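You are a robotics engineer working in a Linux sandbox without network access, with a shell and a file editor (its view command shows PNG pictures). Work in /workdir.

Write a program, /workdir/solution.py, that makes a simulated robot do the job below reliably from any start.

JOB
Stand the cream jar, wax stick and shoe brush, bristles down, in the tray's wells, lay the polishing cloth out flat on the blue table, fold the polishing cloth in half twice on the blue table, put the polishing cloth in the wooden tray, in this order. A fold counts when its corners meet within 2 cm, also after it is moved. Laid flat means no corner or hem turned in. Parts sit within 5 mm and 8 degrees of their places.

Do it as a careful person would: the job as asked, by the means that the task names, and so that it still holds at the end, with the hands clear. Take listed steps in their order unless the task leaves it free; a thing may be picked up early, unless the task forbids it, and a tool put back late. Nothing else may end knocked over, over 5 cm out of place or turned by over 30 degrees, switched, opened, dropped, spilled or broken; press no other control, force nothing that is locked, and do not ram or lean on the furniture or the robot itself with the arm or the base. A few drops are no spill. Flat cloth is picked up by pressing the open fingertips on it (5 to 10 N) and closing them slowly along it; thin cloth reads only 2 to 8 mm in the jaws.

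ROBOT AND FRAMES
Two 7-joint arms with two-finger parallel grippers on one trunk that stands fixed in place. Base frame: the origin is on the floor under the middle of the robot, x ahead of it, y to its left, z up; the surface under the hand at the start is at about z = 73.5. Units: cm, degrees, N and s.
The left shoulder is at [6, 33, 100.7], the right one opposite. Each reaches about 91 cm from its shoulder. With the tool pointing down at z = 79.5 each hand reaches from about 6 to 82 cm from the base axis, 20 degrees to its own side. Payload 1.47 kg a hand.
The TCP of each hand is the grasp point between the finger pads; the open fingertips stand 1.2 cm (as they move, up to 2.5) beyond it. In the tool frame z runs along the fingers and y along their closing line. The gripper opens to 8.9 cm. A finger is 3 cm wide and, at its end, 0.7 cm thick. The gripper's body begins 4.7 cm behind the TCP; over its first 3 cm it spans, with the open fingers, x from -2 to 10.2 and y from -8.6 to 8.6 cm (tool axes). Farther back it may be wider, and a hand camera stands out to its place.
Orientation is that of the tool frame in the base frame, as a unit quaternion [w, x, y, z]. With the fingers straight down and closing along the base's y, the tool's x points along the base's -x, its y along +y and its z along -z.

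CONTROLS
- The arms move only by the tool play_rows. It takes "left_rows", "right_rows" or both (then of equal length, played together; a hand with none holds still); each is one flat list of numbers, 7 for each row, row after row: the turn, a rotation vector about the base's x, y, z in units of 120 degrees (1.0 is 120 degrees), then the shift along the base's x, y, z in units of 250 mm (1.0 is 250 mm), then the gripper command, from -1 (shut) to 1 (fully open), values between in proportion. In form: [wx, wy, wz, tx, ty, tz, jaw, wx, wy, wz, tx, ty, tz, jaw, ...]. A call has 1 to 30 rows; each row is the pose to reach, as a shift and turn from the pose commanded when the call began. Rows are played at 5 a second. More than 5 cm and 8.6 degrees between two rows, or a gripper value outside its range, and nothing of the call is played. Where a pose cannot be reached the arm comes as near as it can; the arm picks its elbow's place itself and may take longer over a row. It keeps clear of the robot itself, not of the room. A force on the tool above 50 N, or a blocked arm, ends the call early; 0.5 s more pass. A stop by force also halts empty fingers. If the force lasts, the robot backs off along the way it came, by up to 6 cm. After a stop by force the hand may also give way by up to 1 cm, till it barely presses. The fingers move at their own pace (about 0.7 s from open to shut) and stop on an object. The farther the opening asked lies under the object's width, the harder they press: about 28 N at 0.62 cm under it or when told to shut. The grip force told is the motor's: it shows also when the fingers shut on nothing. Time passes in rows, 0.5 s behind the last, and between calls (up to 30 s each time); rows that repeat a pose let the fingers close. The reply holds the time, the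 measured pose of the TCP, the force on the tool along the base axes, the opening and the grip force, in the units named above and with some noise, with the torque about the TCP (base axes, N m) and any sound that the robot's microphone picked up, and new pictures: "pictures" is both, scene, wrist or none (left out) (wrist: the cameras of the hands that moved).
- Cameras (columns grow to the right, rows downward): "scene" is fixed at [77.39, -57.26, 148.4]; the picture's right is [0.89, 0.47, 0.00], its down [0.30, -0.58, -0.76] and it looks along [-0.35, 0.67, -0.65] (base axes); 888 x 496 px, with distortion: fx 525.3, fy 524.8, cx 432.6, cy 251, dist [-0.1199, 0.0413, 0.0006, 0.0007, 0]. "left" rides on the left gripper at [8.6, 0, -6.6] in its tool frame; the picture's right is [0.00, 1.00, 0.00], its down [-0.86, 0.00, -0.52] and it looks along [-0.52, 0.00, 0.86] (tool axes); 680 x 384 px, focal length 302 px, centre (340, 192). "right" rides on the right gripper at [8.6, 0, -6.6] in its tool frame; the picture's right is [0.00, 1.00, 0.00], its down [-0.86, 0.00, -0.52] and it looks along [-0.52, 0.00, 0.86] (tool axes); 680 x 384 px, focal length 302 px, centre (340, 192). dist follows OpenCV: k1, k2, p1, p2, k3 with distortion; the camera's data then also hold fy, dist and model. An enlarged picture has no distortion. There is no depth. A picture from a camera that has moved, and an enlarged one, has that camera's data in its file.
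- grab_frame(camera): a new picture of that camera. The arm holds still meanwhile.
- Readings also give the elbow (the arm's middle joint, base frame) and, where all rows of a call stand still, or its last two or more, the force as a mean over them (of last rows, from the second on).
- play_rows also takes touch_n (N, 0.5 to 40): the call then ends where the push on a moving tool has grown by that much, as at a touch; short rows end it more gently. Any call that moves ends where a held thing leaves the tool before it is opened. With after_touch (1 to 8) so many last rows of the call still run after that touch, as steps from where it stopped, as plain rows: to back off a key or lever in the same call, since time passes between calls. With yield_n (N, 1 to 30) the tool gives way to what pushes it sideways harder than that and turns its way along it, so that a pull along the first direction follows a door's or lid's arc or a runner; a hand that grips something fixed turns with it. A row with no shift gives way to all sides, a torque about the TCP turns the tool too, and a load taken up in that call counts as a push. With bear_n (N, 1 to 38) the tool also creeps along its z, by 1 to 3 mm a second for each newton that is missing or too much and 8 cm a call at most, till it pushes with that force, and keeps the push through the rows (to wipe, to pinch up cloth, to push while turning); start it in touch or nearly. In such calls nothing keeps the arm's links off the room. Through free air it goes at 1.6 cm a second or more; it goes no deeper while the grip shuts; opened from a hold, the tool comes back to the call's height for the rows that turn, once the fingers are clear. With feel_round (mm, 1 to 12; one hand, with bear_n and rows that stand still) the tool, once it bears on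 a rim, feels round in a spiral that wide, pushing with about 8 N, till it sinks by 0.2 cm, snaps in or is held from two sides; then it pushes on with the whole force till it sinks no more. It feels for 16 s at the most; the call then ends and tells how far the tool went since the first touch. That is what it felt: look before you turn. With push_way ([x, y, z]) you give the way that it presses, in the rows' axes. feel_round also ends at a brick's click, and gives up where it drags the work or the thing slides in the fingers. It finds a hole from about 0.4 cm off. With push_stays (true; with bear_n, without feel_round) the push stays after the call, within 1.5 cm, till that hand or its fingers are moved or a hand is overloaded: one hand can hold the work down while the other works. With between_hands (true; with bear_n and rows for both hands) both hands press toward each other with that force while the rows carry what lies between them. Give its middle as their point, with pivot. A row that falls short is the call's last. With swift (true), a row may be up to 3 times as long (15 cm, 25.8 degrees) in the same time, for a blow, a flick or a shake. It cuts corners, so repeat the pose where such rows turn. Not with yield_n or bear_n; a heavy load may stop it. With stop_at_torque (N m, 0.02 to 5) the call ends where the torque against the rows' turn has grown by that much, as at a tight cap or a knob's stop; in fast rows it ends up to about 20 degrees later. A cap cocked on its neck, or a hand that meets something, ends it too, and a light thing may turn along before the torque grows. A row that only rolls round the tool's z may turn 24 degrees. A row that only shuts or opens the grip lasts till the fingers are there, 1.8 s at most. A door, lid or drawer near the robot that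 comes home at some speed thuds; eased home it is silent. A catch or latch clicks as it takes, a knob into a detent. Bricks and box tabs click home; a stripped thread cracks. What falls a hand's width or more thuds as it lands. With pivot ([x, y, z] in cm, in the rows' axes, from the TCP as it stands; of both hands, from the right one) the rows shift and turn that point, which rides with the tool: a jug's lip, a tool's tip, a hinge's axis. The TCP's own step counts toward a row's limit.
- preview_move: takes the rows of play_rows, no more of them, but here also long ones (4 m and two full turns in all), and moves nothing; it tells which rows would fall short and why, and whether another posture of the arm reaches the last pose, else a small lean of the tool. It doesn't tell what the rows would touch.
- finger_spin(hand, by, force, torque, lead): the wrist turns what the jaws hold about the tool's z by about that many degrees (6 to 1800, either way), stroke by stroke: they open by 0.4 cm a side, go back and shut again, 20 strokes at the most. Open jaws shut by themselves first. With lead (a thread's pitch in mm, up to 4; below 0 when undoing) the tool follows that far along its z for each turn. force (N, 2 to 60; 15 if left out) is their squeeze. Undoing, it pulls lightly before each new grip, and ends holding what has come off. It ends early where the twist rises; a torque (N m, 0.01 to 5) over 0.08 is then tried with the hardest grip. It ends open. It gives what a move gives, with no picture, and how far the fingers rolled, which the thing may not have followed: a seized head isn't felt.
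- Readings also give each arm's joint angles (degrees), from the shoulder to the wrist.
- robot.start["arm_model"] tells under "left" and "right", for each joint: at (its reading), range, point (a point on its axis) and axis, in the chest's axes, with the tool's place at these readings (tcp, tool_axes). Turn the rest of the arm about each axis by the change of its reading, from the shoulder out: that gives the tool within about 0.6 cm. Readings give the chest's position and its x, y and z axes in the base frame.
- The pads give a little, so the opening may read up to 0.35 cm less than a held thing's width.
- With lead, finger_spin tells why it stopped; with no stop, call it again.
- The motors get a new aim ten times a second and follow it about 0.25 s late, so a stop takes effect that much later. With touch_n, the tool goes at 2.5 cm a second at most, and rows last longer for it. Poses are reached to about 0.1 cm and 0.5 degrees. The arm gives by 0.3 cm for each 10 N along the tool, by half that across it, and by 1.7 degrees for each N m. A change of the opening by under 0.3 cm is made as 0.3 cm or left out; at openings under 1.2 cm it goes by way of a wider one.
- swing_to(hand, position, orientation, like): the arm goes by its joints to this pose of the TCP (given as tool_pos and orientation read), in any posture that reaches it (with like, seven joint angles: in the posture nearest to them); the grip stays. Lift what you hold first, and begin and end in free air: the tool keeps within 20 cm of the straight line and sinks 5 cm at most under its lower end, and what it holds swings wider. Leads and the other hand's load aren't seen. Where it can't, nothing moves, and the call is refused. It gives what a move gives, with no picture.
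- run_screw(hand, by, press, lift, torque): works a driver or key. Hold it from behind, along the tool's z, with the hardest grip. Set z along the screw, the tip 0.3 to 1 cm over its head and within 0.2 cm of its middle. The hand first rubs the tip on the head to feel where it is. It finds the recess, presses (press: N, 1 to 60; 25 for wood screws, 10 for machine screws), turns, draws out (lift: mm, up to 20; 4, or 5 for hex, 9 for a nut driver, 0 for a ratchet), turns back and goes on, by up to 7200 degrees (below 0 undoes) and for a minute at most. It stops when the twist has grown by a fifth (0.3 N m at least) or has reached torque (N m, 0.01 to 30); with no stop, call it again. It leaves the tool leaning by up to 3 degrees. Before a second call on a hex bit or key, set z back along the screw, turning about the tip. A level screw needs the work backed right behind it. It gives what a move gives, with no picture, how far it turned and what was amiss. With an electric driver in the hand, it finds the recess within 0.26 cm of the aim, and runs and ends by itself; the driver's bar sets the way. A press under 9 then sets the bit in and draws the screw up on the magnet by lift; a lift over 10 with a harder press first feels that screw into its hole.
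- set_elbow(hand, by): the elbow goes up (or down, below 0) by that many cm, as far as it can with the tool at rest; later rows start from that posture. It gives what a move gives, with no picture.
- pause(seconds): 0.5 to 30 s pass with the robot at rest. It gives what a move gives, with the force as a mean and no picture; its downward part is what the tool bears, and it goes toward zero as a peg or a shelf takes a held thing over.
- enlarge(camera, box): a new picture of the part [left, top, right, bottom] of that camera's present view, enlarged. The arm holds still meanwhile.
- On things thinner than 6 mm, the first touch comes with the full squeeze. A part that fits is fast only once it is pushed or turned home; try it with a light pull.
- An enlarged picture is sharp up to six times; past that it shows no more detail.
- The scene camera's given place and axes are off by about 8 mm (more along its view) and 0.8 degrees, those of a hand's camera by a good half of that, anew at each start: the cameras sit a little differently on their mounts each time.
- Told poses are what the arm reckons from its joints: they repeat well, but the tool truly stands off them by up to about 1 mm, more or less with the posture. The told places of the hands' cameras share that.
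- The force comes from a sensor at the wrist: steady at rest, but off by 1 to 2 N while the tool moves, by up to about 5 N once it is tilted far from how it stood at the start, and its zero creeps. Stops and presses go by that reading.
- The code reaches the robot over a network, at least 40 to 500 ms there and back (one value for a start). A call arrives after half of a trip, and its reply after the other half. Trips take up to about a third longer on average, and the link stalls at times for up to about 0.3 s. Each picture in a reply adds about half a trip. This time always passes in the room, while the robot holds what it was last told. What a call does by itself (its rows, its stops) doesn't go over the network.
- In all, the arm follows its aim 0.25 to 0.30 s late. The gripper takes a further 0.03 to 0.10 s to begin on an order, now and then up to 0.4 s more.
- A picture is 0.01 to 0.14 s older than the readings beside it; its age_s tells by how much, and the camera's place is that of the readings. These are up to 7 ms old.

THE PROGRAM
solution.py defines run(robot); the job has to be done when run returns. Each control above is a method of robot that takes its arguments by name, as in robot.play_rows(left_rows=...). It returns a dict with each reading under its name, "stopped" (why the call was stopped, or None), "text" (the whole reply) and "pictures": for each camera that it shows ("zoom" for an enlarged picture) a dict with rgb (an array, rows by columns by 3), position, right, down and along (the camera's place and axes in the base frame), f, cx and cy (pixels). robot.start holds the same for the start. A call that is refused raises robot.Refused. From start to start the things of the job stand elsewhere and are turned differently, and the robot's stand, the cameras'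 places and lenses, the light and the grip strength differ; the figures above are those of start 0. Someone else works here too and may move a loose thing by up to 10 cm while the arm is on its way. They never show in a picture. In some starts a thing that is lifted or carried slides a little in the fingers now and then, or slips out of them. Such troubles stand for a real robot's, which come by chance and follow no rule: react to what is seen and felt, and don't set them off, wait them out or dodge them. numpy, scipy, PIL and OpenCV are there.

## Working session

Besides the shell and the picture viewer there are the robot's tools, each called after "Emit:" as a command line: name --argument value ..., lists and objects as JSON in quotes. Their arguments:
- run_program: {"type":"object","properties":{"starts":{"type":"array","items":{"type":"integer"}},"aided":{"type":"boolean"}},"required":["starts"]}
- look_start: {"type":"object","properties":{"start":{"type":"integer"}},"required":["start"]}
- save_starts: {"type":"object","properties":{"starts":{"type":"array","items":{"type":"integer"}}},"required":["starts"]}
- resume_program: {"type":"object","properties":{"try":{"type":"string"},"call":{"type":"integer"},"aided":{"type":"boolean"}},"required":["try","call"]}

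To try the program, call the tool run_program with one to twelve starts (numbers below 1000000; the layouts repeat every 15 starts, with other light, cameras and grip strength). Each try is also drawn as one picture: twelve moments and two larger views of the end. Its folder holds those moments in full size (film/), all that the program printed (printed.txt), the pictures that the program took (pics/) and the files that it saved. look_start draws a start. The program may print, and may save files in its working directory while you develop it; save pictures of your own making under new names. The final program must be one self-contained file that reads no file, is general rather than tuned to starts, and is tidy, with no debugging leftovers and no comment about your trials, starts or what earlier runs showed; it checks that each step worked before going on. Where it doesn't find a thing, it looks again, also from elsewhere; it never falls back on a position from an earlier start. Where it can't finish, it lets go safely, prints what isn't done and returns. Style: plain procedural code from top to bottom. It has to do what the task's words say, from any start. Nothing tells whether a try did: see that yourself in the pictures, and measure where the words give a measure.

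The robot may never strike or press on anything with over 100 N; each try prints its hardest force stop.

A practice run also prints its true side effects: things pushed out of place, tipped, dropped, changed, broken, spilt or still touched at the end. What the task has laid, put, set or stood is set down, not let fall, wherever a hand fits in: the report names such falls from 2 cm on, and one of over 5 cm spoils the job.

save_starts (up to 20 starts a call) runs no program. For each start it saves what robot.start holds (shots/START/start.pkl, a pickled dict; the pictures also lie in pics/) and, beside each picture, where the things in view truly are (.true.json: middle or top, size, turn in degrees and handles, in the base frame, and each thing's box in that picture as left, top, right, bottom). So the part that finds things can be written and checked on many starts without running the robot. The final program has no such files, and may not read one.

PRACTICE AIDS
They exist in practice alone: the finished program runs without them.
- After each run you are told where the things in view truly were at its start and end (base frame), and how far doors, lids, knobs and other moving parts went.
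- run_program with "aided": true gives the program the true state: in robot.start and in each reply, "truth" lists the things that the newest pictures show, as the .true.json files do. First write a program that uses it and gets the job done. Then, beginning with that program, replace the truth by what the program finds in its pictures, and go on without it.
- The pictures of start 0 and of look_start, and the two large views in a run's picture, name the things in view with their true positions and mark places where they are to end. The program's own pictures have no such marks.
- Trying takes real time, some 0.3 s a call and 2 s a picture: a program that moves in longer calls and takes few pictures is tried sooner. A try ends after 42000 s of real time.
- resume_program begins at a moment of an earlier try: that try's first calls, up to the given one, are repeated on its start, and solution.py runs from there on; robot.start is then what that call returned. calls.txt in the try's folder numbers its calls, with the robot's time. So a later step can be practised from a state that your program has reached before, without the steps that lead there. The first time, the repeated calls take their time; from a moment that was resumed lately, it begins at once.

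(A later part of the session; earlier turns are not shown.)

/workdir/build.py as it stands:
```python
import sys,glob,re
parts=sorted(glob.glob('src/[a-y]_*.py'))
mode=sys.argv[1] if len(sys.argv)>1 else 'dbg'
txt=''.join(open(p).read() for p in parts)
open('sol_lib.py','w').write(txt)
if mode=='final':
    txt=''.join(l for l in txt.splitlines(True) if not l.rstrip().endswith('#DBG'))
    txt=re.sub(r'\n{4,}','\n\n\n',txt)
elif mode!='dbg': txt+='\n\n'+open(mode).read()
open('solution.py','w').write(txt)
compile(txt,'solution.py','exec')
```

```bash
cd /workdir && cat src/d_cloth.py src/e_spread.py
```

```text
# ---------------------------------------------------------------- seeing the cloth

def tray_mask(picture):
    corners = rectangle((0, 0), np.array(TRAY_SIZE) + 1.0)
    return hull_mask(picture, np.vstack([on_tray(corners, 0.0), on_tray(corners, 6.5)]))


def cloth_outline(pictures, height=0.2):
    """The outline of the cloth on the table, anticlockwise, with a point every 0.2 cm; or None."""
    grid = map_points(S["table"][0] - 4, S["table"][1] + 4, 0.1, height)
    inside, seen = True, False
    for picture in pictures:
        pixels = project(picture, grid)
        shown = sample(picture["clear"], pixels) > 0.99
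        plain = over_table(grid, -1.5) & (sample(tray_mask(picture), pixels) < 0.01)
        yellow = sample(colours(picture)["cloth"], pixels) + over_bay(grid, -0.8) * sample(picture["glaring"], pixels)
        cloth = np.where(plain, sample(picture["not blue"], pixels), yellow)
        inside = inside & (~shown | (cloth > 0.5))
        seen = seen | shown
    mask = cv2.morphologyEx((inside & seen).astype(np.uint8), cv2.MORPH_OPEN, np.ones((3, 3), np.uint8))
    mask = cv2.morphologyEx(mask, cv2.MORPH_CLOSE, cv2.getStructuringElement(cv2.MORPH_ELLIPSE, (13, 13)))
    contours = cv2.findContours(mask, cv2.RETR_EXTERNAL, cv2.CHAIN_APPROX_NONE)[0]
    contour = max(contours, key=cv2.contourArea, default=None)
    if contour is None or cv2.contourArea(contour) < 3000:
        return None
    points = ndimage.gaussian_filter1d(grid[contour[:, 0, 1], contour[:, 0, 0], :2], 1.5, axis=0, mode="wrap")
    points = points if area(points) > 0 else points[::-1]
    run = np.append(0, np.cumsum(length(np.roll(points, -1, 0) - points)))
    return np.stack([np.interp(np.arange(0, run[-1], 0.2), run[:-1], own, period=run[-1]) for own in points.T], 1)


def cross(a, b):
    return a[..., 0] * b[..., 1] - a[..., 1] * b[..., 0]


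def area(polygon):
    return cross(polygon, np.roll(polygon, -1, 0)).sum() / 2


def straight_run(points):
    """How far these outline points go on nearly straight, in cm."""
    for count in range(10, min(len(points), 170), 3):
        aside = cross(points[3:count] - points[3], unit(points[count] - points[3]))
        if np.abs(aside).max() > 0.15 + 0.008 * count:
            break
    return 0.2 * count


def outline_corners(line):
    """The outline's jutting points, each with its tip, the ways of its two legs and how like a corner it is."""
    before, after = unit(np.roll(line, 10, 0) - line), unit(np.roll(line, -10, 0) - line)
    bend = 180 - np.degrees(np.arctan2(cross(after, before), (after * before).sum(1))) % 360
    corners = []
    for index in np.flatnonzero((bend == ndimage.maximum_filter1d(bend, 17, mode="wrap")) & (bend > 30)):
        ahead = np.roll(line, -index, 0)
        sides = ahead, np.roll(ahead[::-1], 1, 0)
        legs = [unit(side[12:18].mean(0) - side[3:9].mean(0)) for side in sides]
        angle = np.degrees(np.arctan2(cross(*legs), legs[0] @ legs[1])) % 360
        starts = [side[3:9].mean(0) for side in sides]
        tip = starts[0] + legs[0] * cross(starts[1] - starts[0], legs[1]) / max(cross(*legs), 0.2)
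        runs = [straight_run(side) for side in sides]
        likeness = (np.exp(-((angle - 88) / 22) ** 2) * np.exp(-(length(tip - line[index]) / 0.7) ** 2)
                    * np.prod(np.clip(np.array(runs) / 8, 0, 1) ** 0.5))
        corners.append({"index": index, "tip": tip if length(tip - line[index]) < 1 else line[index], "legs": legs,
                        "angle": angle, "runs": runs, "likeness": likeness})
    return corners


def box_of(line):
    """The corners of the least rectangle round an outline, anticlockwise."""
    corners = cv2.boxPoints(cv2.minAreaRect(line.astype(np.float32))).astype(float)
    return corners if area(corners) > 0 else corners[::-1]


def square_of(line):
    """The four points where the sides of a squarish outline would meet."""
    tips = []
    for corner in box_of(line):
        ahead = np.roll(line, -np.argmin(length(line - corner)), 0)
        (a, u), (b, v) = [(side[12:27].mean(0), unit(side[35:50].mean(0) - side[12:27].mean(0)))
                          for side in (ahead, ahead[::-1])]
        tips.append(a + u * cross(b - a, v) / max(cross(u, v), 0.2))
    return np.array(tips)


def is_flat(line, slack):
    """Whether this is the outline of the whole cloth with nothing turned in, give or take the slack."""
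    if area(line) < (CLOTH_SIZE - 1.1 - slack / 2) ** 2:
        return False
    tips = square_of(line)
    sides, apart = length(tips - np.roll(tips, 1, 0)), cdist(outline(tips, 0.2)[0], line)
    note('flat?', slack, area(line), sides, apart.min(0).max(), apart.min(1).max(), cdist(tips, line).min(1))  #DBG
    return sides.min() > CLOTH_SIZE - 1.8 - slack and max(apart.min(0).max(), apart.min(1).max()) < 0.85 + slack


def stuck_corner(line):
    """The place where the cloth, otherwise flat, has the very tip of a corner tucked in; or None."""
    gaps = cdist(square_of(line), line) if is_flat(line, 1.0) else np.zeros((1, 1))
    worst = gaps[gaps.min(1).argmax()]
    return line[worst.argmin()] if worst.min() > 0.75 else None


# ---------------------------------------------------------------- handling the cloth

PINCH_WIDTH = 4.0
EMPTY, ONE_LAYER, TWO_LAYERS, WEDGED = 0.1, 0.17, 0.37, 0.9


def lane():
    """The y of the middle of the free table beside the tray."""
    (_, right), (_, left) = S["table"]
    sides = on_tray(rectangle((0, 0), TRAY_SIZE))[:, 1]
    return (right + sides.min()) / 2 if sides.min() - right > left - sides.max() else (left + sides.max()) / 2


def look_at_cloth(middle=None):
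    """Pictures from both hands, looking down on the free part of the table."""
    middle = np.array([57.0, lane()] if middle is None else middle)
    views = {hand: reaching(hand, *view_pose(middle + [-5.0, SIDE[hand] * 13.0], 40.0)) for hand in HANDS}
    move({hand: [raised(hand, 12.0), views[hand]] for hand in HANDS}, step=4.8,
         widths=dict.fromkeys(HANDS, FULL_OPEN), settle=2)
    for hand in HANDS:
        unwind(hand)
    pictures = [take_picture(hand) for hand in HANDS]
    note('LOOK', cloth_truth()); S['pictures'] = pictures  #DBG
    return pictures


def see_cloth(middle=None):
    """The cloth's outline on the table or in the tray, or None."""
    pictures = look_at_cloth(middle)
    S["edge"] = near_edge(pictures)
    line = cloth_outline(pictures)
    if line is None or over_tray(line, 2.0).any():
        pictures = look_at_cloth(S["tray"][:2] + [5.0, -3.0]) if line is None or over_bay(line.mean(0), 4.0) else pictures
        refresh_tray(pictures)
        line = cloth_outline(pictures, 1.0 if line is None or over_bay(line.mean(0)) else 0.2)
    return line
def cloth_truth():  #DBG
    t = tr('polishing cloth')  #DBG
    return (t['own_corners'], t['lies_open'], t['top_z']) if t else None  #DBG
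def snap(tag):  #DBG
    S['truth'] = S['robot'].grab_frame(camera='scene').get('truth', []); note('snap', tag, cloth_truth(), *[(tcp(h), opening(h)) for h in HANDS])  #DBG
def dump(tag, **k):  #DBG
    pickle.dump({'S': {k: v for k, v in S.items() if k not in ('robot', 'now', 'pictures')}, **{a: [{x: y for x, y in p.items() if x in ('hand', 'width', 'rgb', 'f', 'centre', 'told_place', 'told_axes')} for p in b] if a == 'pictures' else b for a, b in k.items()}}, open('d%03d_%s.pkl' % (S['calls'], tag), 'wb'))  #DBG


def has_moved(line, picture):
    """Whether this picture shows bare table where the cloth's rim should be."""
    rim = line + unit(np.roll(line, -5, 0) - np.roll(line, 5, 0))[:, ::-1] * [-0.8, 0.8]
    pixels = project(picture, np.c_[rim, np.full(len(rim), S["z"] + 0.2)])
    bare = sample(colours(picture)["blue"], pixels).sum() / max(sample(picture["clear"], pixels).sum(), 30)
    note('bare', bare)  #DBG
    return bare > 0.2


def pinch_pose(spot, heading, pitch=0.0, width=PINCH_WIDTH):
    """The pose at which the fingertips rest on the table at this spot."""
    lean = pitch * way(heading)
    axes = tool_axes(heading, lean)
    return pose(at_height(spot, 0.0) - tip_length(width) * axes[:, 2] + 1.2 * np.sign(pitch) * axes[:, 0], heading, lean)


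def hand_points(hand_pose, width=PINCH_WIDTH):
    return in_base(np.vstack([finger_points(width), body_points(width)]), hand_pose)


def pinch_options(line, corner):
    """For each hand the poses that pinch the cloth near an outline's corner, each with its cost."""
    cell, options = 0.1, {hand: [] for hand in HANDS}
    mask = cv2.fillPoly(np.zeros((200, 200), np.uint8), [np.int32(np.round((line - corner["tip"]) / cell)) + 100], 1)
    depth = cell * ndimage.distance_transform_edt(mask)
    offsets = np.mgrid[-6.4:6.5:0.2, -6.4:6.5:0.2].reshape(2, -1).T
    offsets = offsets[over_table(corner["tip"] + offsets, -2.5)]
    for heading in angle_of(corner["legs"][0]) + np.arange(0, 360, 15):
        tips = rectangle((0, 0), (1.8, PINCH_WIDTH + 1.2)) @ about(UP, heading)[:2, :2].T
        fitting = offsets[sample(depth, (offsets[:, None] + tips) / cell + 100).min(1) >= 0.6]
        for hand in HANDS if len(fitting) else ():
            offset, own = fitting[np.argmin(length(fitting))], nearest_turn(heading, outward(hand, corner["tip"]))
            for pitch in sorted(range(-25, 26, 5), key=abs):
                hand_pose = pinch_pose(corner["tip"] + offset, own, pitch)
                cost = strain(hand, hand_pose) + abs(pitch) / 8 + length(offset) / 2
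                if cost < np.inf and clearance(hand_points(hand_pose), None) > 0.4:
                    options[hand].append((cost, hand_pose))
                    break
    return options


def rub(pushes, widths):
    """Open or shut the fingertips slowly, pressed down so far; a hand that slides keeps one of them at rest."""
    rows = {}
    for hand, push in pushes.items():
        start, slide, (_, y, z) = opening(hand), S["pinched"][hand][1], axes_now(hand).T
        rows[hand] = [[0, 0, 0, *(slide * (w - start) / 2 * y - (tip_length(w) - tip_length(start)) * z - push * UP) / 25,
                       jaw_command(w)] for w in [widths[0], *widths, widths[-1], widths[-1]]]
    S["width"].update(dict.fromkeys(pushes, widths[-1]))
    play(rows)


def hover_over(hand, grasp):
    return reaching(hand, *shifted(grasp, 7.0 * UP), spare=0.3)


def hover(grasps, line, width):
    """Bring the open hands over these grasps; tells whether the cloth is still where it was seen."""
    travel({hand: hover_over(hand, own) for hand, own in grasps.items()}, dict.fromkeys(grasps, width), height=10.0)
    return not has_moved(line, take_picture(next(iter(grasps))))


def come_down(grasps):
    """Lower the hands to these grasps, each till its fingertips touch."""
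    move({hand: [shifted(own, 1.4 * UP)] for hand, own in grasps.items()}, step=0.5, settle=0, touch_n=6.0)
    for hand, own in grasps.items():
        go(hand, shifted(own, -0.5 * UP), step=0.25, settle=0, touch_n=3.0)
    note('touched', *[(tcp(h) - grasps[h][0], force(h)[2]) for h in grasps])  #DBG


def pinch(grasps, push, slides):
    """Press the open fingertips on the cloth, close them and lift a little."""
    S["width"].update(dict.fromkeys(grasps, PINCH_WIDTH))
    come_down(grasps)
    S["pinched"].update({hand: (PINCH_WIDTH, slide) for hand, slide in zip(grasps, slides)})
    rub(dict.fromkeys(grasps, push), np.linspace(PINCH_WIDTH, 0.0, 8))
    note('closed', *[(opening(h), S['now'][h + '_grip_force'], force(h)[2]) for h in grasps])  #DBG
    move({hand: [shifted(pose_now(hand), 1.5 * UP)] for hand in grasps}, step=0.75, settle=2)
    note('lifted', *[(h, opening(h), S['now'][h + '_grip_force']) for h in grasps])  #DBG


def pinch_rim(grasps, line):
    """Pinch the cloth near its rim, with the inner fingers at rest; gives the hands that then hold it."""
    holding = []
    for attempt in range(3):
        inward = {hand: unit(line.mean(0) - own[0][:2]) for hand, own in grasps.items() if hand not in holding}
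        pinch({hand: shifted(grasps[hand], 0.5 * attempt * np.append(own, 0.0)) for hand, own in inward.items()},
              0.42, [np.clip(1.5 * own @ way(grasps[hand][1] + 90), -1, 1) for hand, own in inward.items()])
        holding = [hand for hand in grasps if opening(hand) >= ONE_LAYER]
        if len(holding) == len(grasps):
            break
        release([hand for hand in grasps if hand not in holding])
    return holding


def release(hands):
    """Set the pinched cloth down and rub the pinched ridge flat with the opening fingertips."""
    for hand in hands:
        touch_down(hand, tcp(hand)[2] - S["z"] - tip_length(0.0) + 0.2, push=2.5, step=0.25)
    rub(dict.fromkeys(hands, 0.12), [0.0, *np.linspace(1.0, min(S["pinched"][hands[0]][0] + 1.0, FULL_OPEN), 8)])
    move({hand: [raised(hand, 8.0)] for hand in hands}, step=2.0, settle=0)


def tip_pose(hand, xy, height, heading, lean=(0.0, 0.0)):
    """The pose with the shut fingertips at this place, leaning outward if need be."""
    tip = at_height(xy, height)
    _, _, lean = reaching(hand, tip - tip_length(0.0) * tool_axes(heading, lean)[:, 2], heading, lean, spare=0.8)
    return pose(tip - tip_length(0.0) * tool_axes(heading, lean)[:, 2], heading, lean)


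# ---------------------------------------------------------------- laying the cloth out
# A lay is a list of stations: how far the fingertips are beyond the table's near edge, how far each hand is
# to its own side of where it would be in the lane, and how high.

LAY_BY_ONE = [(12.0, -6.0, 39.0), (4.0, -11.0, 39.0), (6.0, -10.0, 34.0), (23.0, 2.0, 14.0), (37.0, 12.0, 1.5)]
LAY_OVER_EDGE = [(10.0, 0.0, 33.0), (-5.0, 0.0, 33.0), (-5.0, 0.0, 15.0), (6.0, 0.0, 9.0), (24.0, 0.0, 4.0),
                 (32.0, 0.0, 1.2)]
LAY_TOWARD = [(38.0, 0.0, 33.0), (42.0, 0.0, 31.0), (42.0, 0.0, 27.5), (27.0, 0.0, 18.5), (11.0, 0.0, 3.3),
              (5.5, 0.0, 1.2)]
HALF_OPEN = 470.0


def along_lane(stations, gap, headings):
    """The hands' paths through these stations, side by side at this gap."""
    return {hand: [tip_pose(hand, (S["table"][0][0] + x, lane() + SIDE[hand] * (gap / 2 + aside)), height, heading)
                   for x, aside, height in stations] for hand, heading in headings.items()}


def side_by_side(grasps):
    """The gap between these grasps, and their headings once the hands have turned to stand side by side."""
    if len(grasps) == 1:
        return 0.0, {hand: float(np.clip(own[1], -60, 60)) for hand, own in grasps.items()}
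    between = (grasps["left"][0] - grasps["right"][0])[:2]
    return length(between), {hand: own[1] + nearest_turn(90.0 - angle_of(between), 0.0) for hand, own in grasps.items()}


def lifted_off(grasps):
    by = [min(0.0, 60.0 - np.mean([own[0][0] for own in grasps.values()])) / 2, 0.0, 14.0]
    return {hand: reaching(hand, *shifted(own, by)) for hand, own in grasps.items()}


def hang_and_lay(hands, stations):
    """Lift the pinched cloth till it hangs free, draw it taut and lay it out through these stations."""
    grasps = {hand: pose_now(hand) for hand in hands}
    gap, headings = side_by_side(grasps)
    stopped = (move({hand: [own] for hand, own in lifted_off(grasps).items()}, step=3.0, settle=0)
               or move(along_lane(stations[:1], gap, headings), step=3.0))
    if len(hands) == 2 and not stopped:
        move(along_lane(stations[:1], 34.0, headings), step=0.25, settle=0, touch_n=2.0)
        gap = side_by_side({hand: pose_now(hand) for hand in hands})[0] - 0.5
        note('taut', gap, opening('left'), opening('right'))  #DBG
    if stopped or move(along_lane(stations, gap, headings), step=2.5):
        put_cloth_down(hands)
    else:
        release(hands)


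def put_cloth_down(hands):
    """After a carry has failed, lay the cloth down with a hand that still holds it."""
    holding = [hand for hand in hands if opening(hand) > EMPTY]
    note('put down', hands, holding)  #DBG
    if len(hands) == 2 and holding:
        set_jaws({OTHER[holding[0]]: PINCH_WIDTH})
        park(OTHER[holding[0]])
        hang_and_lay(holding[:1], LAY_BY_ONE)
    elif holding:
        release(holding)


def pinch_places(line):
    """The outline's most promising corners, and the ends of the straight edges that run from the best of them."""
    places = sorted(outline_corners(line), key=lambda corner: -corner["likeness"] + corner["angle"] / 500)[:7]
    for corner, k in product(places[:3], (0, 1)):
        index = (corner["index"] + (1 - 2 * k) * int(corner["runs"][k] / 0.2 - 10)) % len(line)
        if corner["runs"][k] > 15 and min(length(line[index] - place["tip"]) for place in places) > 3:
            places.append({"tip": line[index], "legs": [corner["legs"][k]] * 2, "runs": [0.0, 0.0],
                           "angle": 180.0, "likeness": 0.0})
    for place in places:
        place["trust"] = 0.3 if any(length(place["tip"] - spot) < 8 for spot in S["doubtful"]) else 1.0
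        place["odds"] = place["trust"] * place["likeness"]
        place["worth"] = 5 * place["odds"] + place["trust"] * np.clip((150 - place["angle"]) / 40, 0, 1.5)
        place["options"] = pinch_options(line, place)
    return places


def runs_to(corner, place):
    """Whether the outline runs straight from this corner to this place."""
    between = place["tip"] - corner["tip"]
    return any(leg @ unit(between) > 0.93 and run > 0.8 * length(between) - 1
               for leg, run in zip(corner["legs"], corner["runs"]))


def pinch_choices(line, crosswise, flip):
    """Ways to pinch and lay the cloth, or only those that flip it over, by how much they promise to open it.

    A pair of places that lies along the lane, so that the cloth gets turned, is worth so much more.
    """
    places = pinch_places(line)
    choices = [(place["worth"] - cost - 7, {hand: own}, LAY_BY_ONE) for place, hand in product(places, HANDS)
               for cost, own in sorted(place["options"][hand], key=lambda option: option[0])[:1]]
    for a, b in product(places, places):
        between = a["tip"] - b["tip"]
        span, turn = length(between), nearest_turn(90.0 - angle_of(between), 0.0)
        beyond = cross(line.mean(0) - b["tip"], between) > 0
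        if span < 13 or abs(turn) > 110 or max(a["trust"], b["trust"]) < 1 or flip and not beyond:
            continue
        side = 27.3 < span < 31.5 and max(a["angle"], b["angle"]) < 135 and (runs_to(a, b) or runs_to(b, a))
        stations = LAY_TOWARD if beyond and not flip and (side or area(line) > HALF_OPEN) else LAY_OVER_EDGE
        worth = (a["worth"] + b["worth"] + 6 * (a["odds"] * runs_to(a, b) + b["odds"] * runs_to(b, a)) * min(1.0, span / 27)
                 + 7 * side + (0.5 + 3 * side) * (not beyond) - max(0.0, span - 31) - abs(turn) / 90
                 + crosswise * abs(between[0]) / span)
        options = [sorted(((cost + (0.3 + 4 * side) * abs(way(own[1] + turn)[1]) + max(0.0, abs(own[1] + turn) - 100) / 5, own)
                           for cost, own in place["options"][hand]), key=lambda option: option[0])[:8]
                   for hand, place in zip(HANDS, (a, b))]
        pairs = sorted(((worth - left_cost - right_cost, {"left": left, "right": right}, stations)
                        for (left_cost, left), (right_cost, right) in product(*options)), key=lambda pair: -pair[0])
        apart = (pair for pair in pairs if cdist(*map(hand_points, pair[1].values())).min() > 2.5)
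        choices += islice(apart, 2)
    note('choices', *[(round(float(c[0]), 1), [(o[0][:2].round(), round(o[1])) for o in c[1].values()], c[2][0][0]) for c in sorted(choices, key=lambda choice: -choice[0])[:1]])  #DBG
    return [choice[1:] for choice in sorted(choices, key=lambda choice: -choice[0])]


def can_lay(grasps, stations):
    """Whether the arms can reach these grasps and lay the cloth from them, with the idle one out of the way."""
    lifted, laying = lifted_off(grasps), along_lane(stations, *side_by_side(grasps))
    paths = {hand: [*approach(hand, hover_over(hand, own), 10.0), own, lifted[hand], *laying[hand]]
             for hand, own in grasps.items()}
    park(*[hand for hand in HANDS if hand not in grasps])
    return reachable({hand: [kept_clear(own, PINCH_WIDTH) for own in poses] for hand, poses in paths.items()})


def lay_anew(line, crosswise, flip=False):
    """Pinch the cloth where it promises most and lay it out; tells whether it was turned meanwhile."""
    choice = next((own for own in pinch_choices(line, crosswise, flip)[:15] if can_lay(*own)), None)
    if choice is None:
        return False
    grasps, stations = choice
    dump('spread', pictures=S['pictures'], line=line, grasps=grasps, truth=cloth_truth())  #DBG
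    if not hover(grasps, line, PINCH_WIDTH):
        return False
    holding = pinch_rim(grasps, line)
    note('LAY', stations[0], holding)  #DBG
    if len(holding) == 1:
        park(OTHER[holding[0]])
    if holding:
        hang_and_lay(holding, stations if len(holding) == 2 else LAY_BY_ONE)
    S["doubtful"] = [tcp(hand)[:2] for hand in holding or grasps]
    return len(holding) < 2 or abs(unit(grasps["left"][0] - grasps["right"][0])[0]) > 0.7


def wipe_corner(line, corner):
    """Hold the cloth down with one open hand and stroke this corner outward with the other."""
    out, width = unit(corner - line.mean(0)), 2.0
    for hand, turn in product(sorted(HANDS, key=lambda own: -SIDE[own] * out[1]), (0.0, 180.0)):
        heading = nearest_turn(angle_of(out) + 90.0, SIDE[hand] * 60.0, 180.0) - SIDE[hand] * turn
        presses = {hand: pinch_pose(corner - 4.0 * out, heading, width=width),
                   OTHER[hand]: pinch_pose(corner - 19.0 * out, -SIDE[hand] * 60.0, width=width)}
        stroke = shifted(presses[hand], np.append(9.0 * out, 0.0))
        if clearance(hand_points(stroke), None) > 0.3 and reachable(
                {own: [*approach(own, hover_over(own, press), 10.0), press, stroke if own == hand else press]
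                 for own, press in presses.items()}):
            break
    else:
        return
    if hover(presses, line, width):
        come_down(presses)
        set_jaws({OTHER[hand]: width}, wait=8, bear_n=24.0, push_stays=True)
        start = shifted(pose_now(hand), -0.4 * UP)
        go(hand, start, shifted(start, np.append(9.0 * out, 0.0)), step=0.3, touch_n=20.0)
        note('wiped', force(hand), force(OTHER[hand])); snap('w')  #DBG
        move({own: [raised(own, 8.0)] for own in HANDS}, step=1.0, widths=dict.fromkeys(HANDS, PINCH_WIDTH))
        S["doubtful"] = [corner]


def spread_cloth():
    """Hang and lay the cloth till it lies flat; gives its outline, or None."""
    S["doubtful"], unturned, nearly, wipes, wiped = [], 0, 0, 0, False
    for attempt in range(30):
        line = see_cloth(None if attempt else (66.0, lane()))
        if line is None:
            continue
        stuck = stuck_corner(line) if wipes < 3 else None
        if stuck is not None and wiped:
            S["doubtful"], wiped = [stuck], False
            lay_anew(line, 0.0, flip=True)
        elif stuck is not None:
            dump('wipe', pictures=S['pictures'], line=line, truth=cloth_truth())  #DBG
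            wipe_corner(line, stuck)
            wipes, wiped = wipes + 1, True
        elif is_flat(line, 0.15 * max(0, nearly + wipes - 2)):
            dump('flat', pictures=S['pictures'], line=line, truth=cloth_truth())  #DBG
            return line
        else:
            nearly += is_flat(line, 1.0)
            turned = lay_anew(line, 3.0 * unturned)
            unturned = 0 if turned or area(line) < HALF_OPEN else unturned + 1
    return None
```

```bash
cd /workdir && python3 build.py && cat lg.sh st.py && ls runs | tail -22 && ./lg.sh 062_start16 220 | head -90
```

```text
#!/bin/bash
sed 's/array//g; s/np.float64//g; s/[()]//g; s/  */ /g; s/\[ /[/g; s/ ,/,/g' runs/$1/log.txt | cut -c1-${2:-260}
import sys,re,glob
for run in sorted(glob.glob('runs/%s_start*'%sys.argv[1]),key=lambda r:int(r.split('start')[1])):
    out=[];stage=0
    for l in open(run+'/log.txt'):
        l=re.sub(r'array|np.float64|[()]','',l); b=l.split('] ',1)[1].strip() if '] ' in l else ''
        if b.startswith('LAY'): out.append('L%s%d'%({'12.0':'o','10.0':'e','38.0':'t'}.get(b.split()[1].strip(','),'?'),b.count("'")//2))
        elif b.startswith('wiped'): out.append('W')
        elif b.startswith('put down'): out.append('PUT')
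        elif b.startswith('slid'): out.append('s')
        elif b.startswith('lifted') and "'" not in b: out.append('g'+'/'.join(re.findall(r'(\d\.\d+), \[',b)))
        elif b.startswith('folded?'):
            w=b.split(); d=eval(b.split('DIST')[1][2:]); s=sorted(d)
            t='F%s:%s'%(w[1],'/'.join(map(str,s[:2])) if s[2]>12 else s[-1])
            t=t[3:]
            if not [o for o in out if o[0].isdigit()] or [o for o in out if o[0].isdigit()][-1]!=t: out.append(t)
        elif b.startswith('!!'): out.append('!')
    print(run.split('start')[1],' '.join(o for o in out if o!='!'))
058_start0
059_start0
060_start0
061_start0
062_start15
062_start16
062_start17
062_start18
062_start19
062_start20
062_start21
062_start22
062_start23
062_start24
062_start25
062_start29
063_start18
064_start18
065_start18
066_start18
067_start18
068_start18
[17/0 #6] table z 73.48 [-0.2 0.1 0.3]
[17/5 #6] search_tray 0.62 [51.25 25.25 0. ]
[40/20 #16] survey [52.02 25.1 0.14] 0.92 {'left': [0.38, -0.45, -0.38, -0.23, 0.04, -0.4 ], 'right': [0.02, -0.5, -0.61, -0.12, -0.06, -0.2 ]} [35.4 -26.6 84.2 37.8] {'left': [-0., 0.03], 'right': [0.01, 0.01]}
[44/23 #19] tray [52.02 25.1 0.19] 0.96
[44/23 #19] search cream jar [76.11, 16.43], 0.95 [76.08, 16.48], 0.95
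[44/23 #19] search wax stick [66.25, -6.18], 0.87 [66.23, -6.07], 0.89
[44/25 #19] search shoe brush [75.99, 37.78], 0.96 [69.56, 38.47], 0.24
[44/25 #19] plan cream jar 0.5277793802860447, 'left', -60.0, 10, 0, 6.800000000000001, None
[53/31 #22] close cream jar [76.1 16.39 73.48] 0.0 1.0 [76.0, 16.3, 75.5] 49.0
[56/33 #24] close cream jar [76.08 16.36 73.48] 0.0 0.96 [76.0, 16.3, 75.5] 49.0
[60/37 #26] gripped 4.36 23.7 [0. 0.4 0.2]
[60/37 #27] hold [-0.01 0.01 0. ] 0.9 [76.05 16.36 75.48] [76.0, 16.3, 75.5] 0
[60/37 #27] carry at 3.8
[64/40 #29] !! stopped in row 5 left hand: the held thing left the tool; the commanded pose is now the measured one
[67/43 #32] in well cream jar [0.18 -0.18 0. ] 0.24 [74.0, 16.8, 75.5] 0
[72/47 #35] tray [52.02 25.12 0.15] 0.97
[72/48 #35] search cream jar [74.03, 16.98], 0.96 [74.01, 17.02], 0.93
[72/48 #35] search wax stick [66.22, -6.17], 0.91 [66.22, -6.07], 0.94
[72/49 #35] search shoe brush [75.97, 37.81], 0.88 [67.83, 38.99], 0.26
[72/50 #35] plan cream jar 0.2908751802526197, 'left', 60.0, 0, 0, 6.800000000000001, None
[82/56 #38] close cream jar [73.96 16.88 73.48] 0.0 0.93 [74.0, 16.8, 75.5] 32.0
[84/58 #40] close cream jar [73.98 16.91 73.48] 0.0 0.95 [74.0, 16.8, 75.5] 32.0
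[90/61 #42] gripped 4.39 26.8 [-0.1 -0.3 0.2]
[90/62 #43] hold [-0.01 -0.02 0. ] 0.85 [74. 16.87 75.48] [73.9, 16.8, 75.5] 0
[90/62 #43] carry at 3.8
[97/69 #46] see_hold same [-0. 0.1 0. ] 0.79 free [-0. 0.26 -0.09] 0.97 0.84 TRUE [0.01 0.1 -0.02] 0
[97/69 #46] tray [52.01 25.05 0.22] 0.7
[102/74 #48] lower [0. 0.] 0.0 [0. 0. 0.4] [-0.01, 0.04, 0.01] 4.39
[106/78 #51] in well cream jar [0.06 0.18 0. ] 0.83 [61.8, 22.2, 76.1] 0
[111/82 #54] tray [52.03 25.1 0.21] 0.87
[111/82 #54] search wax stick [66.22, -6.21], 0.93 [66.21, -6.06], 0.94
[111/84 #54] search shoe brush [75.98, 37.77], 0.89 [67.91, 38.94], 0.27 [69.81, 38.38], 0.29
[111/84 #54] plan wax stick 0.308641975308642, 'left', 15.0, 10, 0, 4.6, None
[121/90 #57] close wax stick [66.11 -6.17 73.48] 0.0 0.18 [66.1, -6.2, 76.4] -87.0
[121/90 #57] search wax stick
[124/93 #60] tray [52. 25.1 0.21] 0.89
[124/93 #60] search wax stick [66.2, -6.19], 0.69 [66.22, -6.06], 0.69
[124/95 #60] search shoe brush [75.95, 37.77], 0.98 [69.45, 38.47], 0.23 [67.79, 38.96], 0.26
[124/95 #60] plan wax stick 0.308641975308642, 'left', 15.0, 10, 0, 4.6, None
[133/101 #63] close wax stick [66.13 -6.16 73.48] 0.0 0.22 [66.1, -6.2, 76.4] -87.0
[133/101 #63] search wax stick
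[137/105 #66] tray [52.03 25.1 0.21] 0.88
[137/105 #66] search wax stick [66.24, -6.21], 0.63 [66.21, -6.07], 0.64
[137/108 #66] search shoe brush [75.98, 37.78], 0.95 [67.78, 38.98], 0.25
[137/108 #66] plan wax stick 0.308641975308642, 'left', 15.0, 10, 0, 4.6, None
[146/114 #69] close wax stick [66.11 -6.15 73.48] 0.0 0.2 [66.1, -6.2, 76.4] -87.0
[146/114 #69] search wax stick
[151/118 #72] tray [52.02 25.12 0.22] 0.88
[151/118 #72] search wax stick [66.2, -6.17], 0.47 [66.21, -6.05], 0.5
[151/120 #72] search shoe brush [75.96, 37.79], 0.95 [69.49, 38.5 ], 0.26 [67.82, 38.99], 0.24
[151/120 #72] plan wax stick 0.308641975308642, 'left', 15.0, 10, 0, 4.6, None
[159/126 #75] close wax stick [66.11 -6.15 73.48] 0.0 0.2 [66.1, -6.2, 76.4] -87.0
[159/126 #75] search wax stick
[163/129 #78] tray [52.02 25.1 0.1 ] 0.88
[163/129 #78] search wax stick [66.22, -6.19], 0.32 [66.21, -6.07], 0.33
[163/131 #78] search shoe brush [75.96, 37.77], 0.93 [67.81, 38.98], 0.25 [69.12, 38.6 ], 0.3 [83.24, -28.27], 0.29
[163/131 #78] plan wax stick 0.308641975308642, 'left', 15.0, 10, 0, 4.6, None
[171/137 #81] close wax stick [66.16 -6.15 73.48] 0.0 0.2 [66.1, -6.2, 76.4] -87.0
[171/137 #81] search wax stick
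[175/141 #84] tray [52.03 25.12 0.17] 0.87
[175/141 #84] search wax stick [66.22, -6.16], 0.16 [66.23, -6.07], 0.19
[175/143 #84] search shoe brush [75.98, 37.8 ], 0.88
[175/143 #84] plan shoe brush 6.307091922710853, 'left', -147.505426185692, -30, 0, 4.8, None
[186/151 #87] close shoe brush [76.03 37.66 73.48] 32.22 0.76 [75.9, 37.6, 75.2] 32.0
[188/153 #89] close shoe brush [76.03 37.67 73.48] 32.35 0.68 [75.9, 37.6, 75.2] 32.0
[193/158 #91] gripped 3.38 25.7 [-0.1 -0.4 0.4]
[193/159 #92] hold [0.03 0.02 0. ] 0.71 [76.07 37.67 75.23] [75.9, 37.6, 75.3] 0
[193/159 #92] carry at 10.8
[199/167 #95] see_hold same [-0. 0.05 0.03] 0.45 free [0. -0.43 0.25] -1.4 0.66 TRUE [-0.03 -0.21 0.1 ] 0
[199/167 #95] tray [52.03 25.18 0.12] 0.6
[204/173 #97] lower [0. 0.] -0.03 [0.1 -0.4 0. ] [0.03, -0.02, 0.01] 3.38
[209/177 #100] in well shoe brush [0.09 -0.01 0. ] 0.87 [61.8, 29.8, 75.8] 0
[213/181 #103] LOOK [[70.3, 7.6, 73.6], [71.5, -3.2, 73.6], [82.5, -8.7, 75.2], [67.8, -1.5, 73.6]], 0.18, 81.9
[213/181 #103] near edge 35.4 0
[213/182 #103] choices -7.1, [[70., -5.], 39], 12.0
[221/192 #106] bare 0.05
[226/221 #108] touched [0.02, 0.15, 0.75], 2.4
[235/309 #109] closed 0.65, 14.0, 7.8
[236/325 #110] lifted 'right', 0.36, 28.3
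[236/325 #110] LAY 12.0, -6.0, 39.0 ['right']
[259/506 #119] LOOK [[67.7, -3.7, 76.1], [61.5, -1.3, 74.2], [61.5, -20.4, 73.6], [69.4, -11.6, 76.6]], 0.27, 78.3
[259/506 #119] near edge 34.09 133
[259/506 #119] choices 2.6, [[65., -3.], 90, [64., -16.], -54], 10.0
[265/511 #121] bare 0.0
[272/545 #124] touched [0.02, -0.03, 0.34], 0.9 [0.14, 0.07, 1.24], 0.3
[275/571 #125] closed 0.25, 27.6, 5.1 0.43, 3.7, 1.7
[277/588 #126] lifted 'left', 0.25, 28.3 'right', 0.43, 3.0
[277/588 #126] LAY 10.0, 0.0, 33.0 ['left', 'right']
[287/654 #129] taut 23.59 0.25 0.43
[307/757 #138] LOOK [[43.4, 4.5, 74.1], [62.4, 7.4, 74.6], [62.5, -20.2, 74.2], [49.0, -24.3, 73.7]], 0.71, 76.4
```

```bash
cd /workdir && ./lg.sh 062_start23 220 | head -70
```

```text
[16/0 #6] table z 73.5 [-0.1 0.3 0.4]
[16/3 #6] search_tray 0.79 [52. 20. 0.]
[41/20 #16] survey [51.97 19.99 0.28] 0.92 {'left': [-0.14, 0., -0.69, -0.22, 0.22, 0.77], 'right': [0.43, -0.3, -0.17, -0.31, 0.33, 0.75]} [35.23 -31.8 84.6 33. ] {'left': [0.01, -0.01], 'right': [0.03, 0.04]}
[45/22 #17] unwind right [116.5, 32.8, -110.5, 122.3, 37.9, 42.6, -10.9] [42.5, -9.9, -24.9, 123.4, -21.3, 37.7, 30.5]
[48/25 #19] tray [51.99 19.97 0.32] 0.9
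[48/26 #19] search cream jar [76.7, 25.5], 0.93
[48/26 #19] search wax stick [68.03, -3.29], 0.95 [68., -3.11], 0.98
[48/28 #19] search shoe brush [83.08, -33. ], 0.28 [41.67, -33.03], 0.67
[48/28 #19] plan cream jar 0.308641975308642, 'left', -75.0, 10, 0, 6.800000000000001, None
[58/36 #22] close cream jar [76.66 25.41 73.5 ] 0.0 0.98 [76.7, 25.4, 75.5] 70.0
[60/38 #24] close cream jar [76.68 25.42 73.5 ] 0.0 1.0 [76.7, 25.4, 75.5] 70.0
[65/41 #26] gripped 4.4 26.4 [0.7 0.1 0.2]
[65/42 #27] hold [0. -0. 0.] 0.95 [76.71 25.43 75.5 ] [76.7, 25.4, 75.5] 0
[65/42 #27] carry at 3.8
[70/46 #30] see_hold same [0. -0.08 0.01] 0.76 free [-0. -0. -0.11] 0.09 0.7 TRUE [-0.03 -0. -0.06] 0
[70/46 #30] tray [51.95 19.92 0.31] 0.77
[74/50 #32] lower [0. 0.] 0.03 [0.4 -0.2 0.4] [0.04, 0.1, 0.0] 4.4
[79/54 #35] in well cream jar [0.09 -0.1 0. ] 0.9 [61.8, 16.8, 76.1] 0
[84/58 #38] tray [51.96 19.95 0.28] 0.84
[84/59 #38] search wax stick [67.98, -3.3 ], 0.96 [68.03, -3.13], 0.96
[84/62 #38] search shoe brush [74.09, 33.38], 0.37 [41.01, 33.83], 0.3 [41.24, -33.03], 0.7 [83.4, -32.99], 0.32
[84/62 #38] plan wax stick 0.308641975308642, 'left', 0.0, 10, 0, 4.6, None
[92/68 #41] close wax stick [67.87 -3.22 73.5 ] 0.0 0.85 [67.9, -3.2, 76.4] -76.0
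[94/70 #43] close wax stick [67.89 -3.2 73.5 ] 0.0 0.65 [67.9, -3.2, 76.4] -76.0
[100/74 #45] gripped 2.12 26.1 [-0.7 -0.5 -0.2]
[100/75 #46] hold [-0.03 0. 0. ] 0.94 [67.86 -3.29 76.41] [67.9, -3.3, 76.4] 0
[100/75 #46] carry at 5.8
[106/80 #49] see_hold same [0. -0.04 0.01] 1.0 free [0. -0.06 0.02] -0.23 1.0 TRUE [-0.04 -0.1 -0.03] 0
[106/80 #49] tray [51.94 19.95 0.22] 0.84
[111/85 #51] lower [0. 0.] 0.01 [0.4 -0.1 0.2] [0.02, 0.08, 0.0] 2.12
[115/88 #54] in well wax stick [-0.07 -0.1 0. ] 0.52 [61.7, 12.1, 77.0] 0
[119/92 #57] tray [51.98 19.91 0.14] 0.81
[119/95 #57] search shoe brush [40.7, 33.96], 0.55 [42.18, -33.02], 0.41 [83.02, -32.97], 0.28
[119/95 #57] plan shoe brush 5.147239744636677, 'left', 0.1899367787102051, 0, 4, 4.8, None
[127/100 #60] close shoe brush [40.56 34.39 73.5 ] -179.66 0.19 [74.1, 33.0, 75.2] 0.0
[127/101 #60] search shoe brush
[131/104 #63] tray [51.97 19.94 0.18] 0.82
[131/106 #63] search shoe brush [74.11, 33.21], 0.28 [40.72, 33.96], 0.64 [41.92, -33.03], 0.44 [83.35, -32.97], 0.29
[131/106 #63] plan shoe brush 5.252710224885517, 'left', -1.127497076265911, 0, 4, 4.8, None
[140/112 #66] close shoe brush [40.47 34.34 73.5 ] -179.84 0.19 [74.1, 33.0, 75.2] 0.0
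[140/113 #66] search shoe brush
[145/117 #69] tray [51.99 19.93 0.17] 0.82
[145/119 #69] search shoe brush [74.07, 33.25], 0.25 [41.84, -33.05], 0.42 [83.76, -33.03], 0.29
[145/119 #69] plan shoe brush inf, None
[149/122 #72] tray [52. 19.91 0.24] 0.81
[149/124 #72] search shoe brush [74.13, 33.37], 0.38 [40.87, 33.79], -0.01 [42.06, -33.06], 0.67 [82.77, -32.99], 0.28
[149/125 #72] plan shoe brush inf, None
[153/128 #75] tray [52. 19.94 0.16] 0.81
[153/130 #75] search shoe brush [74.09, 33.37], 0.35 [83.16, -32.99], 0.31 [42.19, -33.07], 0.41
[153/130 #75] plan shoe brush inf, None
[158/133 #76] unwind left [-75.3, -16.9, 105.3, 110.0, -1.0, 39.2, 35.2] [-8.2, -10.2, 23.2, 124.6, -6.7, 34.9, 20.2]
[161/137 #78] LOOK [[79.1, -4.2, 73.8], [73.7, -15.1, 73.6], [82.7, -23.8, 74.2], [74.1, -9.1, 75.7]], 0.17, 80.1
[161/137 #78] near edge 35.23 0
[161/137 #78] choices -6.1, [[73., -14.], -12], 12.0
[168/143 #81] bare 0.15
[173/163 #83] touched [0.06, -0.02, 0.89], 1.9
[178/201 #84] closed 1.21, 27.4, 3.3
[179/213 #85] lifted 'right', 1.21, 27.6
[179/213 #85] LAY 12.0, -6.0, 39.0 ['right']
[202/318 #94] LOOK [[48.7, -8.2, 73.6], [52.1, -7.9, 73.6], [67.5, -19.4, 73.6], [62.8, -24.9, 77.5]], 0.34, 78.2
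[202/318 #94] near edge 34.07 123
[202/318 #94] choices -0.7, [[61., -7.], 54, [65., -22.], 11], 10.0
[207/322 #96] bare 0.0
[214/364 #99] touched [-0.04, 0., 0.43], 1.5 [0.09, -0.01, 0.64], 1.7
[217/393 #100] closed 0.56, 6.5, 6.7 1.12, 27.9, 7.0
[218/410 #101] lifted 'left', 0.53, 4.8 'right', 1.0, 27.2
[218/410 #101] LAY 10.0, 0.0, 33.0 ['left', 'right']
[226/481 #104] taut 14.81 0.53 1.0
[246/624 #113] LOOK [[50.4, -6.4, 73.6], [56.3, -1.0, 73.6], [68.0, -16.0, 73.6], [65.1, -21.6, 73.6]], 0.41, 76.8
[246/624 #113] near edge 34.05 124
```

```bash
cd /workdir && ls runs/062_start16/pics | head -60 | tr '\n' ' '; echo; ls runs/062_start23/pics | head -70 | tr '\n' ' '; echo; cat mont.py; cat t_it2.py; ls shots | tr '\n' ' '; cat x_head.py; cat build.py
```

```text
000_left.json 000_left.png 000_right.json 000_right.png 000_scene.json 000_scene.png 004_left.json 004_left.png 005_right.json 005_right.png 014_left.json 014_left.png 016_left.json 016_left.png 020_right.json 020_right.png 023_right.json 023_right.png 025_left.json 025_left.png 026_right.json 026_right.png 030_left.json 030_left.png 033_left.json 033_left.png 037_left.json 037_left.png 043_left.json 043_left.png 046_left.json 046_left.png 047_right.json 047_right.png 051_left.json 051_left.png 054_left.json 054_left.png 058_left.json 058_left.png 062_left.json 062_left.png 068_left.json 068_left.png 071_left.json 071_left.png 072_right.json 072_right.png 076_left.json 076_left.png 079_left.json 079_left.png 080_right.json 080_right.png 084_left.json 084_left.png 086_left.json 086_left.png 087_right.json 087_right.png 
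000_left.json 000_left.png 000_right.json 000_right.png 000_scene.json 000_scene.png 004_left.json 004_left.png 005_right.json 005_right.png 014_left.json 014_left.png 017_left.json 017_left.png 021_right.json 021_right.png 023_right.json 023_right.png 027_left.json 027_left.png 028_right.json 028_right.png 032_left.json 032_left.png 035_left.json 035_left.png 038_left.json 038_left.png 042_left.json 042_left.png 049_left.json 049_left.png 052_left.json 052_left.png 053_right.json 053_right.png 057_left.json 057_left.png 060_left.json 060_left.png 064_left.json 064_left.png 068_left.json 068_left.png 074_left.json 074_left.png 077_left.json 077_left.png 078_right.json 078_right.png 082_left.json 082_left.png 084_left.json 084_left.png 085_right.json 085_right.png 089_left.json 089_left.png 092_left.json 092_left.png 093_right.json 093_right.png 095_left.json 095_left.png 096_right.json 096_right.png 099_left.json 099_left.png 100_right.json 100_right.png 
import sys,cv2,numpy as np
def mont(files,cols,out,scale=1.0,labels=None):
    ims=[cv2.imread(f) if isinstance(f,str) else f for f in files]
    ims=[cv2.resize(i,None,fx=scale,fy=scale,interpolation=cv2.INTER_AREA) for i in ims]
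    h=max(i.shape[0] for i in ims); w=max(i.shape[1] for i in ims)
    rows=(len(ims)+cols-1)//cols
    M=np.zeros((rows*h,cols*w,3),np.uint8)
    for k,i in enumerate(ims):
        r,c=divmod(k,cols); M[r*h:r*h+i.shape[0],c*w:c*w+i.shape[1]]=i
        l=labels[k] if labels else (files[k][-28:] if isinstance(files[k],str) else str(k))
        cv2.putText(M,l,(c*w+3,r*h+14),0,0.45,(0,0,0),3);cv2.putText(M,l,(c*w+3,r*h+14),0,0.45,(0,255,0),1)
    cv2.imwrite(out,M)
if __name__=='__main__':
    mont(sys.argv[4:],int(sys.argv[2]),sys.argv[1],float(sys.argv[3]))
from t_ov import *
import sys,glob
L.note=lambda *a:None
ims=[]
for run,name,w,n,xy,yaw,z in [('007_start0','044_left',4.3,'cream jar',(70.6,8.4),0,0),('007_start0','104_left',3.4,'shoe brush',(71.1,24.0),90,0),('007_start0','062_left',4.6,'wax stick',(76.1,22.1),0,0),('007_start3','234_left',2.1,'wax stick',(52.4,-11),0,0),('007_start3','255_left',3.4,'shoe brush',(75.7,-3.4),140,0),('007_start0','100_left',5.8,'shoe brush',(71.0,24.0),90,0)]:
    state(run);p=pic(run,name,w);f=(np.array([*xy,73.5+z]),about(UP,yaw))
    ims.append(crop(p,middle_of(n,f),appearance(n,p,f)[0],span=11 if 'brush' in n else 8,size=400))
    print(n,*[(g[0]-f[0],round(q,2)) for d in ([0,0],[.4,.4],[-.4,-.4]) for g,q in [fit_standing(n,[p],(f[0]+[*d,0],f[1]))]])
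mont(ims,6,'tmp/a.png',0.66)
for run,ks in [('007_start0',('004_left','005_right')),('007_start1',('004_left','005_right')),('007_start3',('005_left','006_right')),('007_start6',('004_left','005_right'))]:
    state(run);fs=sorted(glob.glob(f'runs/{run}/pics/*_[lr]*.png'))[2:4];P=[pic(run,f.split('/')[-1][:-4],8.89) for f in fs]
    S['table']=measure_table(P);print(run,S['table'].ravel())
    L.note=lambda *a:print('  ',*a)
    for n in THINGS: search_thing(n,P)
0 1 10 11 12 13 14 15 16 17 18 19 2 20 21 22 23 24 25 26 27 28 29 3 30 31 32 33 34 4 5 6 7 8 9 def resume(robot, run):
    begin(robot)
    S.update(pickle.load(open('/workdir/runs/%s/state.pkl' % run, 'rb')))
    S['now'] = robot.pause(seconds=0.5); S['calls'] = 0; S['pinched'] = {}; S['doubtful'] = []
    S['width'] = {h: (opening(h) if opening(h) > 1 else 0.0) for h in HANDS}
import sys,glob,re
parts=sorted(glob.glob('src/[a-y]_*.py'))
mode=sys.argv[1] if len(sys.argv)>1 else 'dbg'
txt=''.join(open(p).read() for p in parts)
open('sol_lib.py','w').write(txt)
if mode=='final':
    txt=''.join(l for l in txt.splitlines(True) if not l.rstrip().endswith('#DBG'))
    txt=re.sub(r'\n{4,}','\n\n\n',txt)
elif mode!='dbg': txt+='\n\n'+open(mode).read()
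open('solution.py','w').write(txt)
compile(txt,'solution.py','exec')
```

```bash
cd /workdir && python3 mont.py tmp/a.png 2 1 runs/062_start16/pics/{076_left,072_right}.png runs/062_start23/pics/{077_left,078_right}.png; cat t_ov.py
```

```text
import sol_lib as L, dev, time, numpy as np, cv2, pickle, json
from sol_lib import *
from mont import mont
L.note=lambda *a:print('  ',*a)
def state(run):
    S.update(pickle.load(open(f'runs/{run}/state.pkl','rb')))
def pic(run,name,w):
    return prepare(dev.load(f'runs/{run}/pics/{name}.png'),'left' if 'left' in name else 'right',w)
def crop(p,P,pts,span=9,size=500):
    u=project(p,P);sc=size/(span*p['f']/length(p['told_place']-P))
    im=cv2.warpAffine(p['rgb'][:,:,::-1],np.array([[sc,0,size/2-sc*u[0]],[0,sc,size/2-sc*u[1]]]),(size,size),flags=cv2.INTER_CUBIC)
    im=(255*(im/255.)**0.65).astype('u1')
    for v in project(p,pts): cv2.circle(im,tuple(np.round((v-u)*sc+size/2).astype(int)),1,(0,255,0),-1)
    return im
if __name__=='__main__':
  ims=[]
  for run,name,w,n,xy,yaw,z in [('007_start0','044_left',4.3,'cream jar',(70.6,8.4),0,0),('007_start0','104_left',3.4,'shoe brush',(71.1,24.0),90,0),('007_start0','038_left',6.8,'wax stick',(76.1,22.1),0,0),('007_start0','111_left',3.4,'wax stick',(76.1,22.1),0,0),('007_start0','040_left',6.8,'shoe brush',(71.0,24.0),90,0),('007_start0','100_left',5.8,'shoe brush',(71.0,24.0),90,0)]:
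    state(run);p=pic(run,name,w);f=(np.array([*xy,73.5+z]),about(UP,yaw))
    ims.append(crop(p,middle_of(n,f),silhouette(p,placed(THINGS[n]['hull'],f))[0],span=11 if 'brush' in n else 8))
  mont(ims,3,'tmp/a.png')
```

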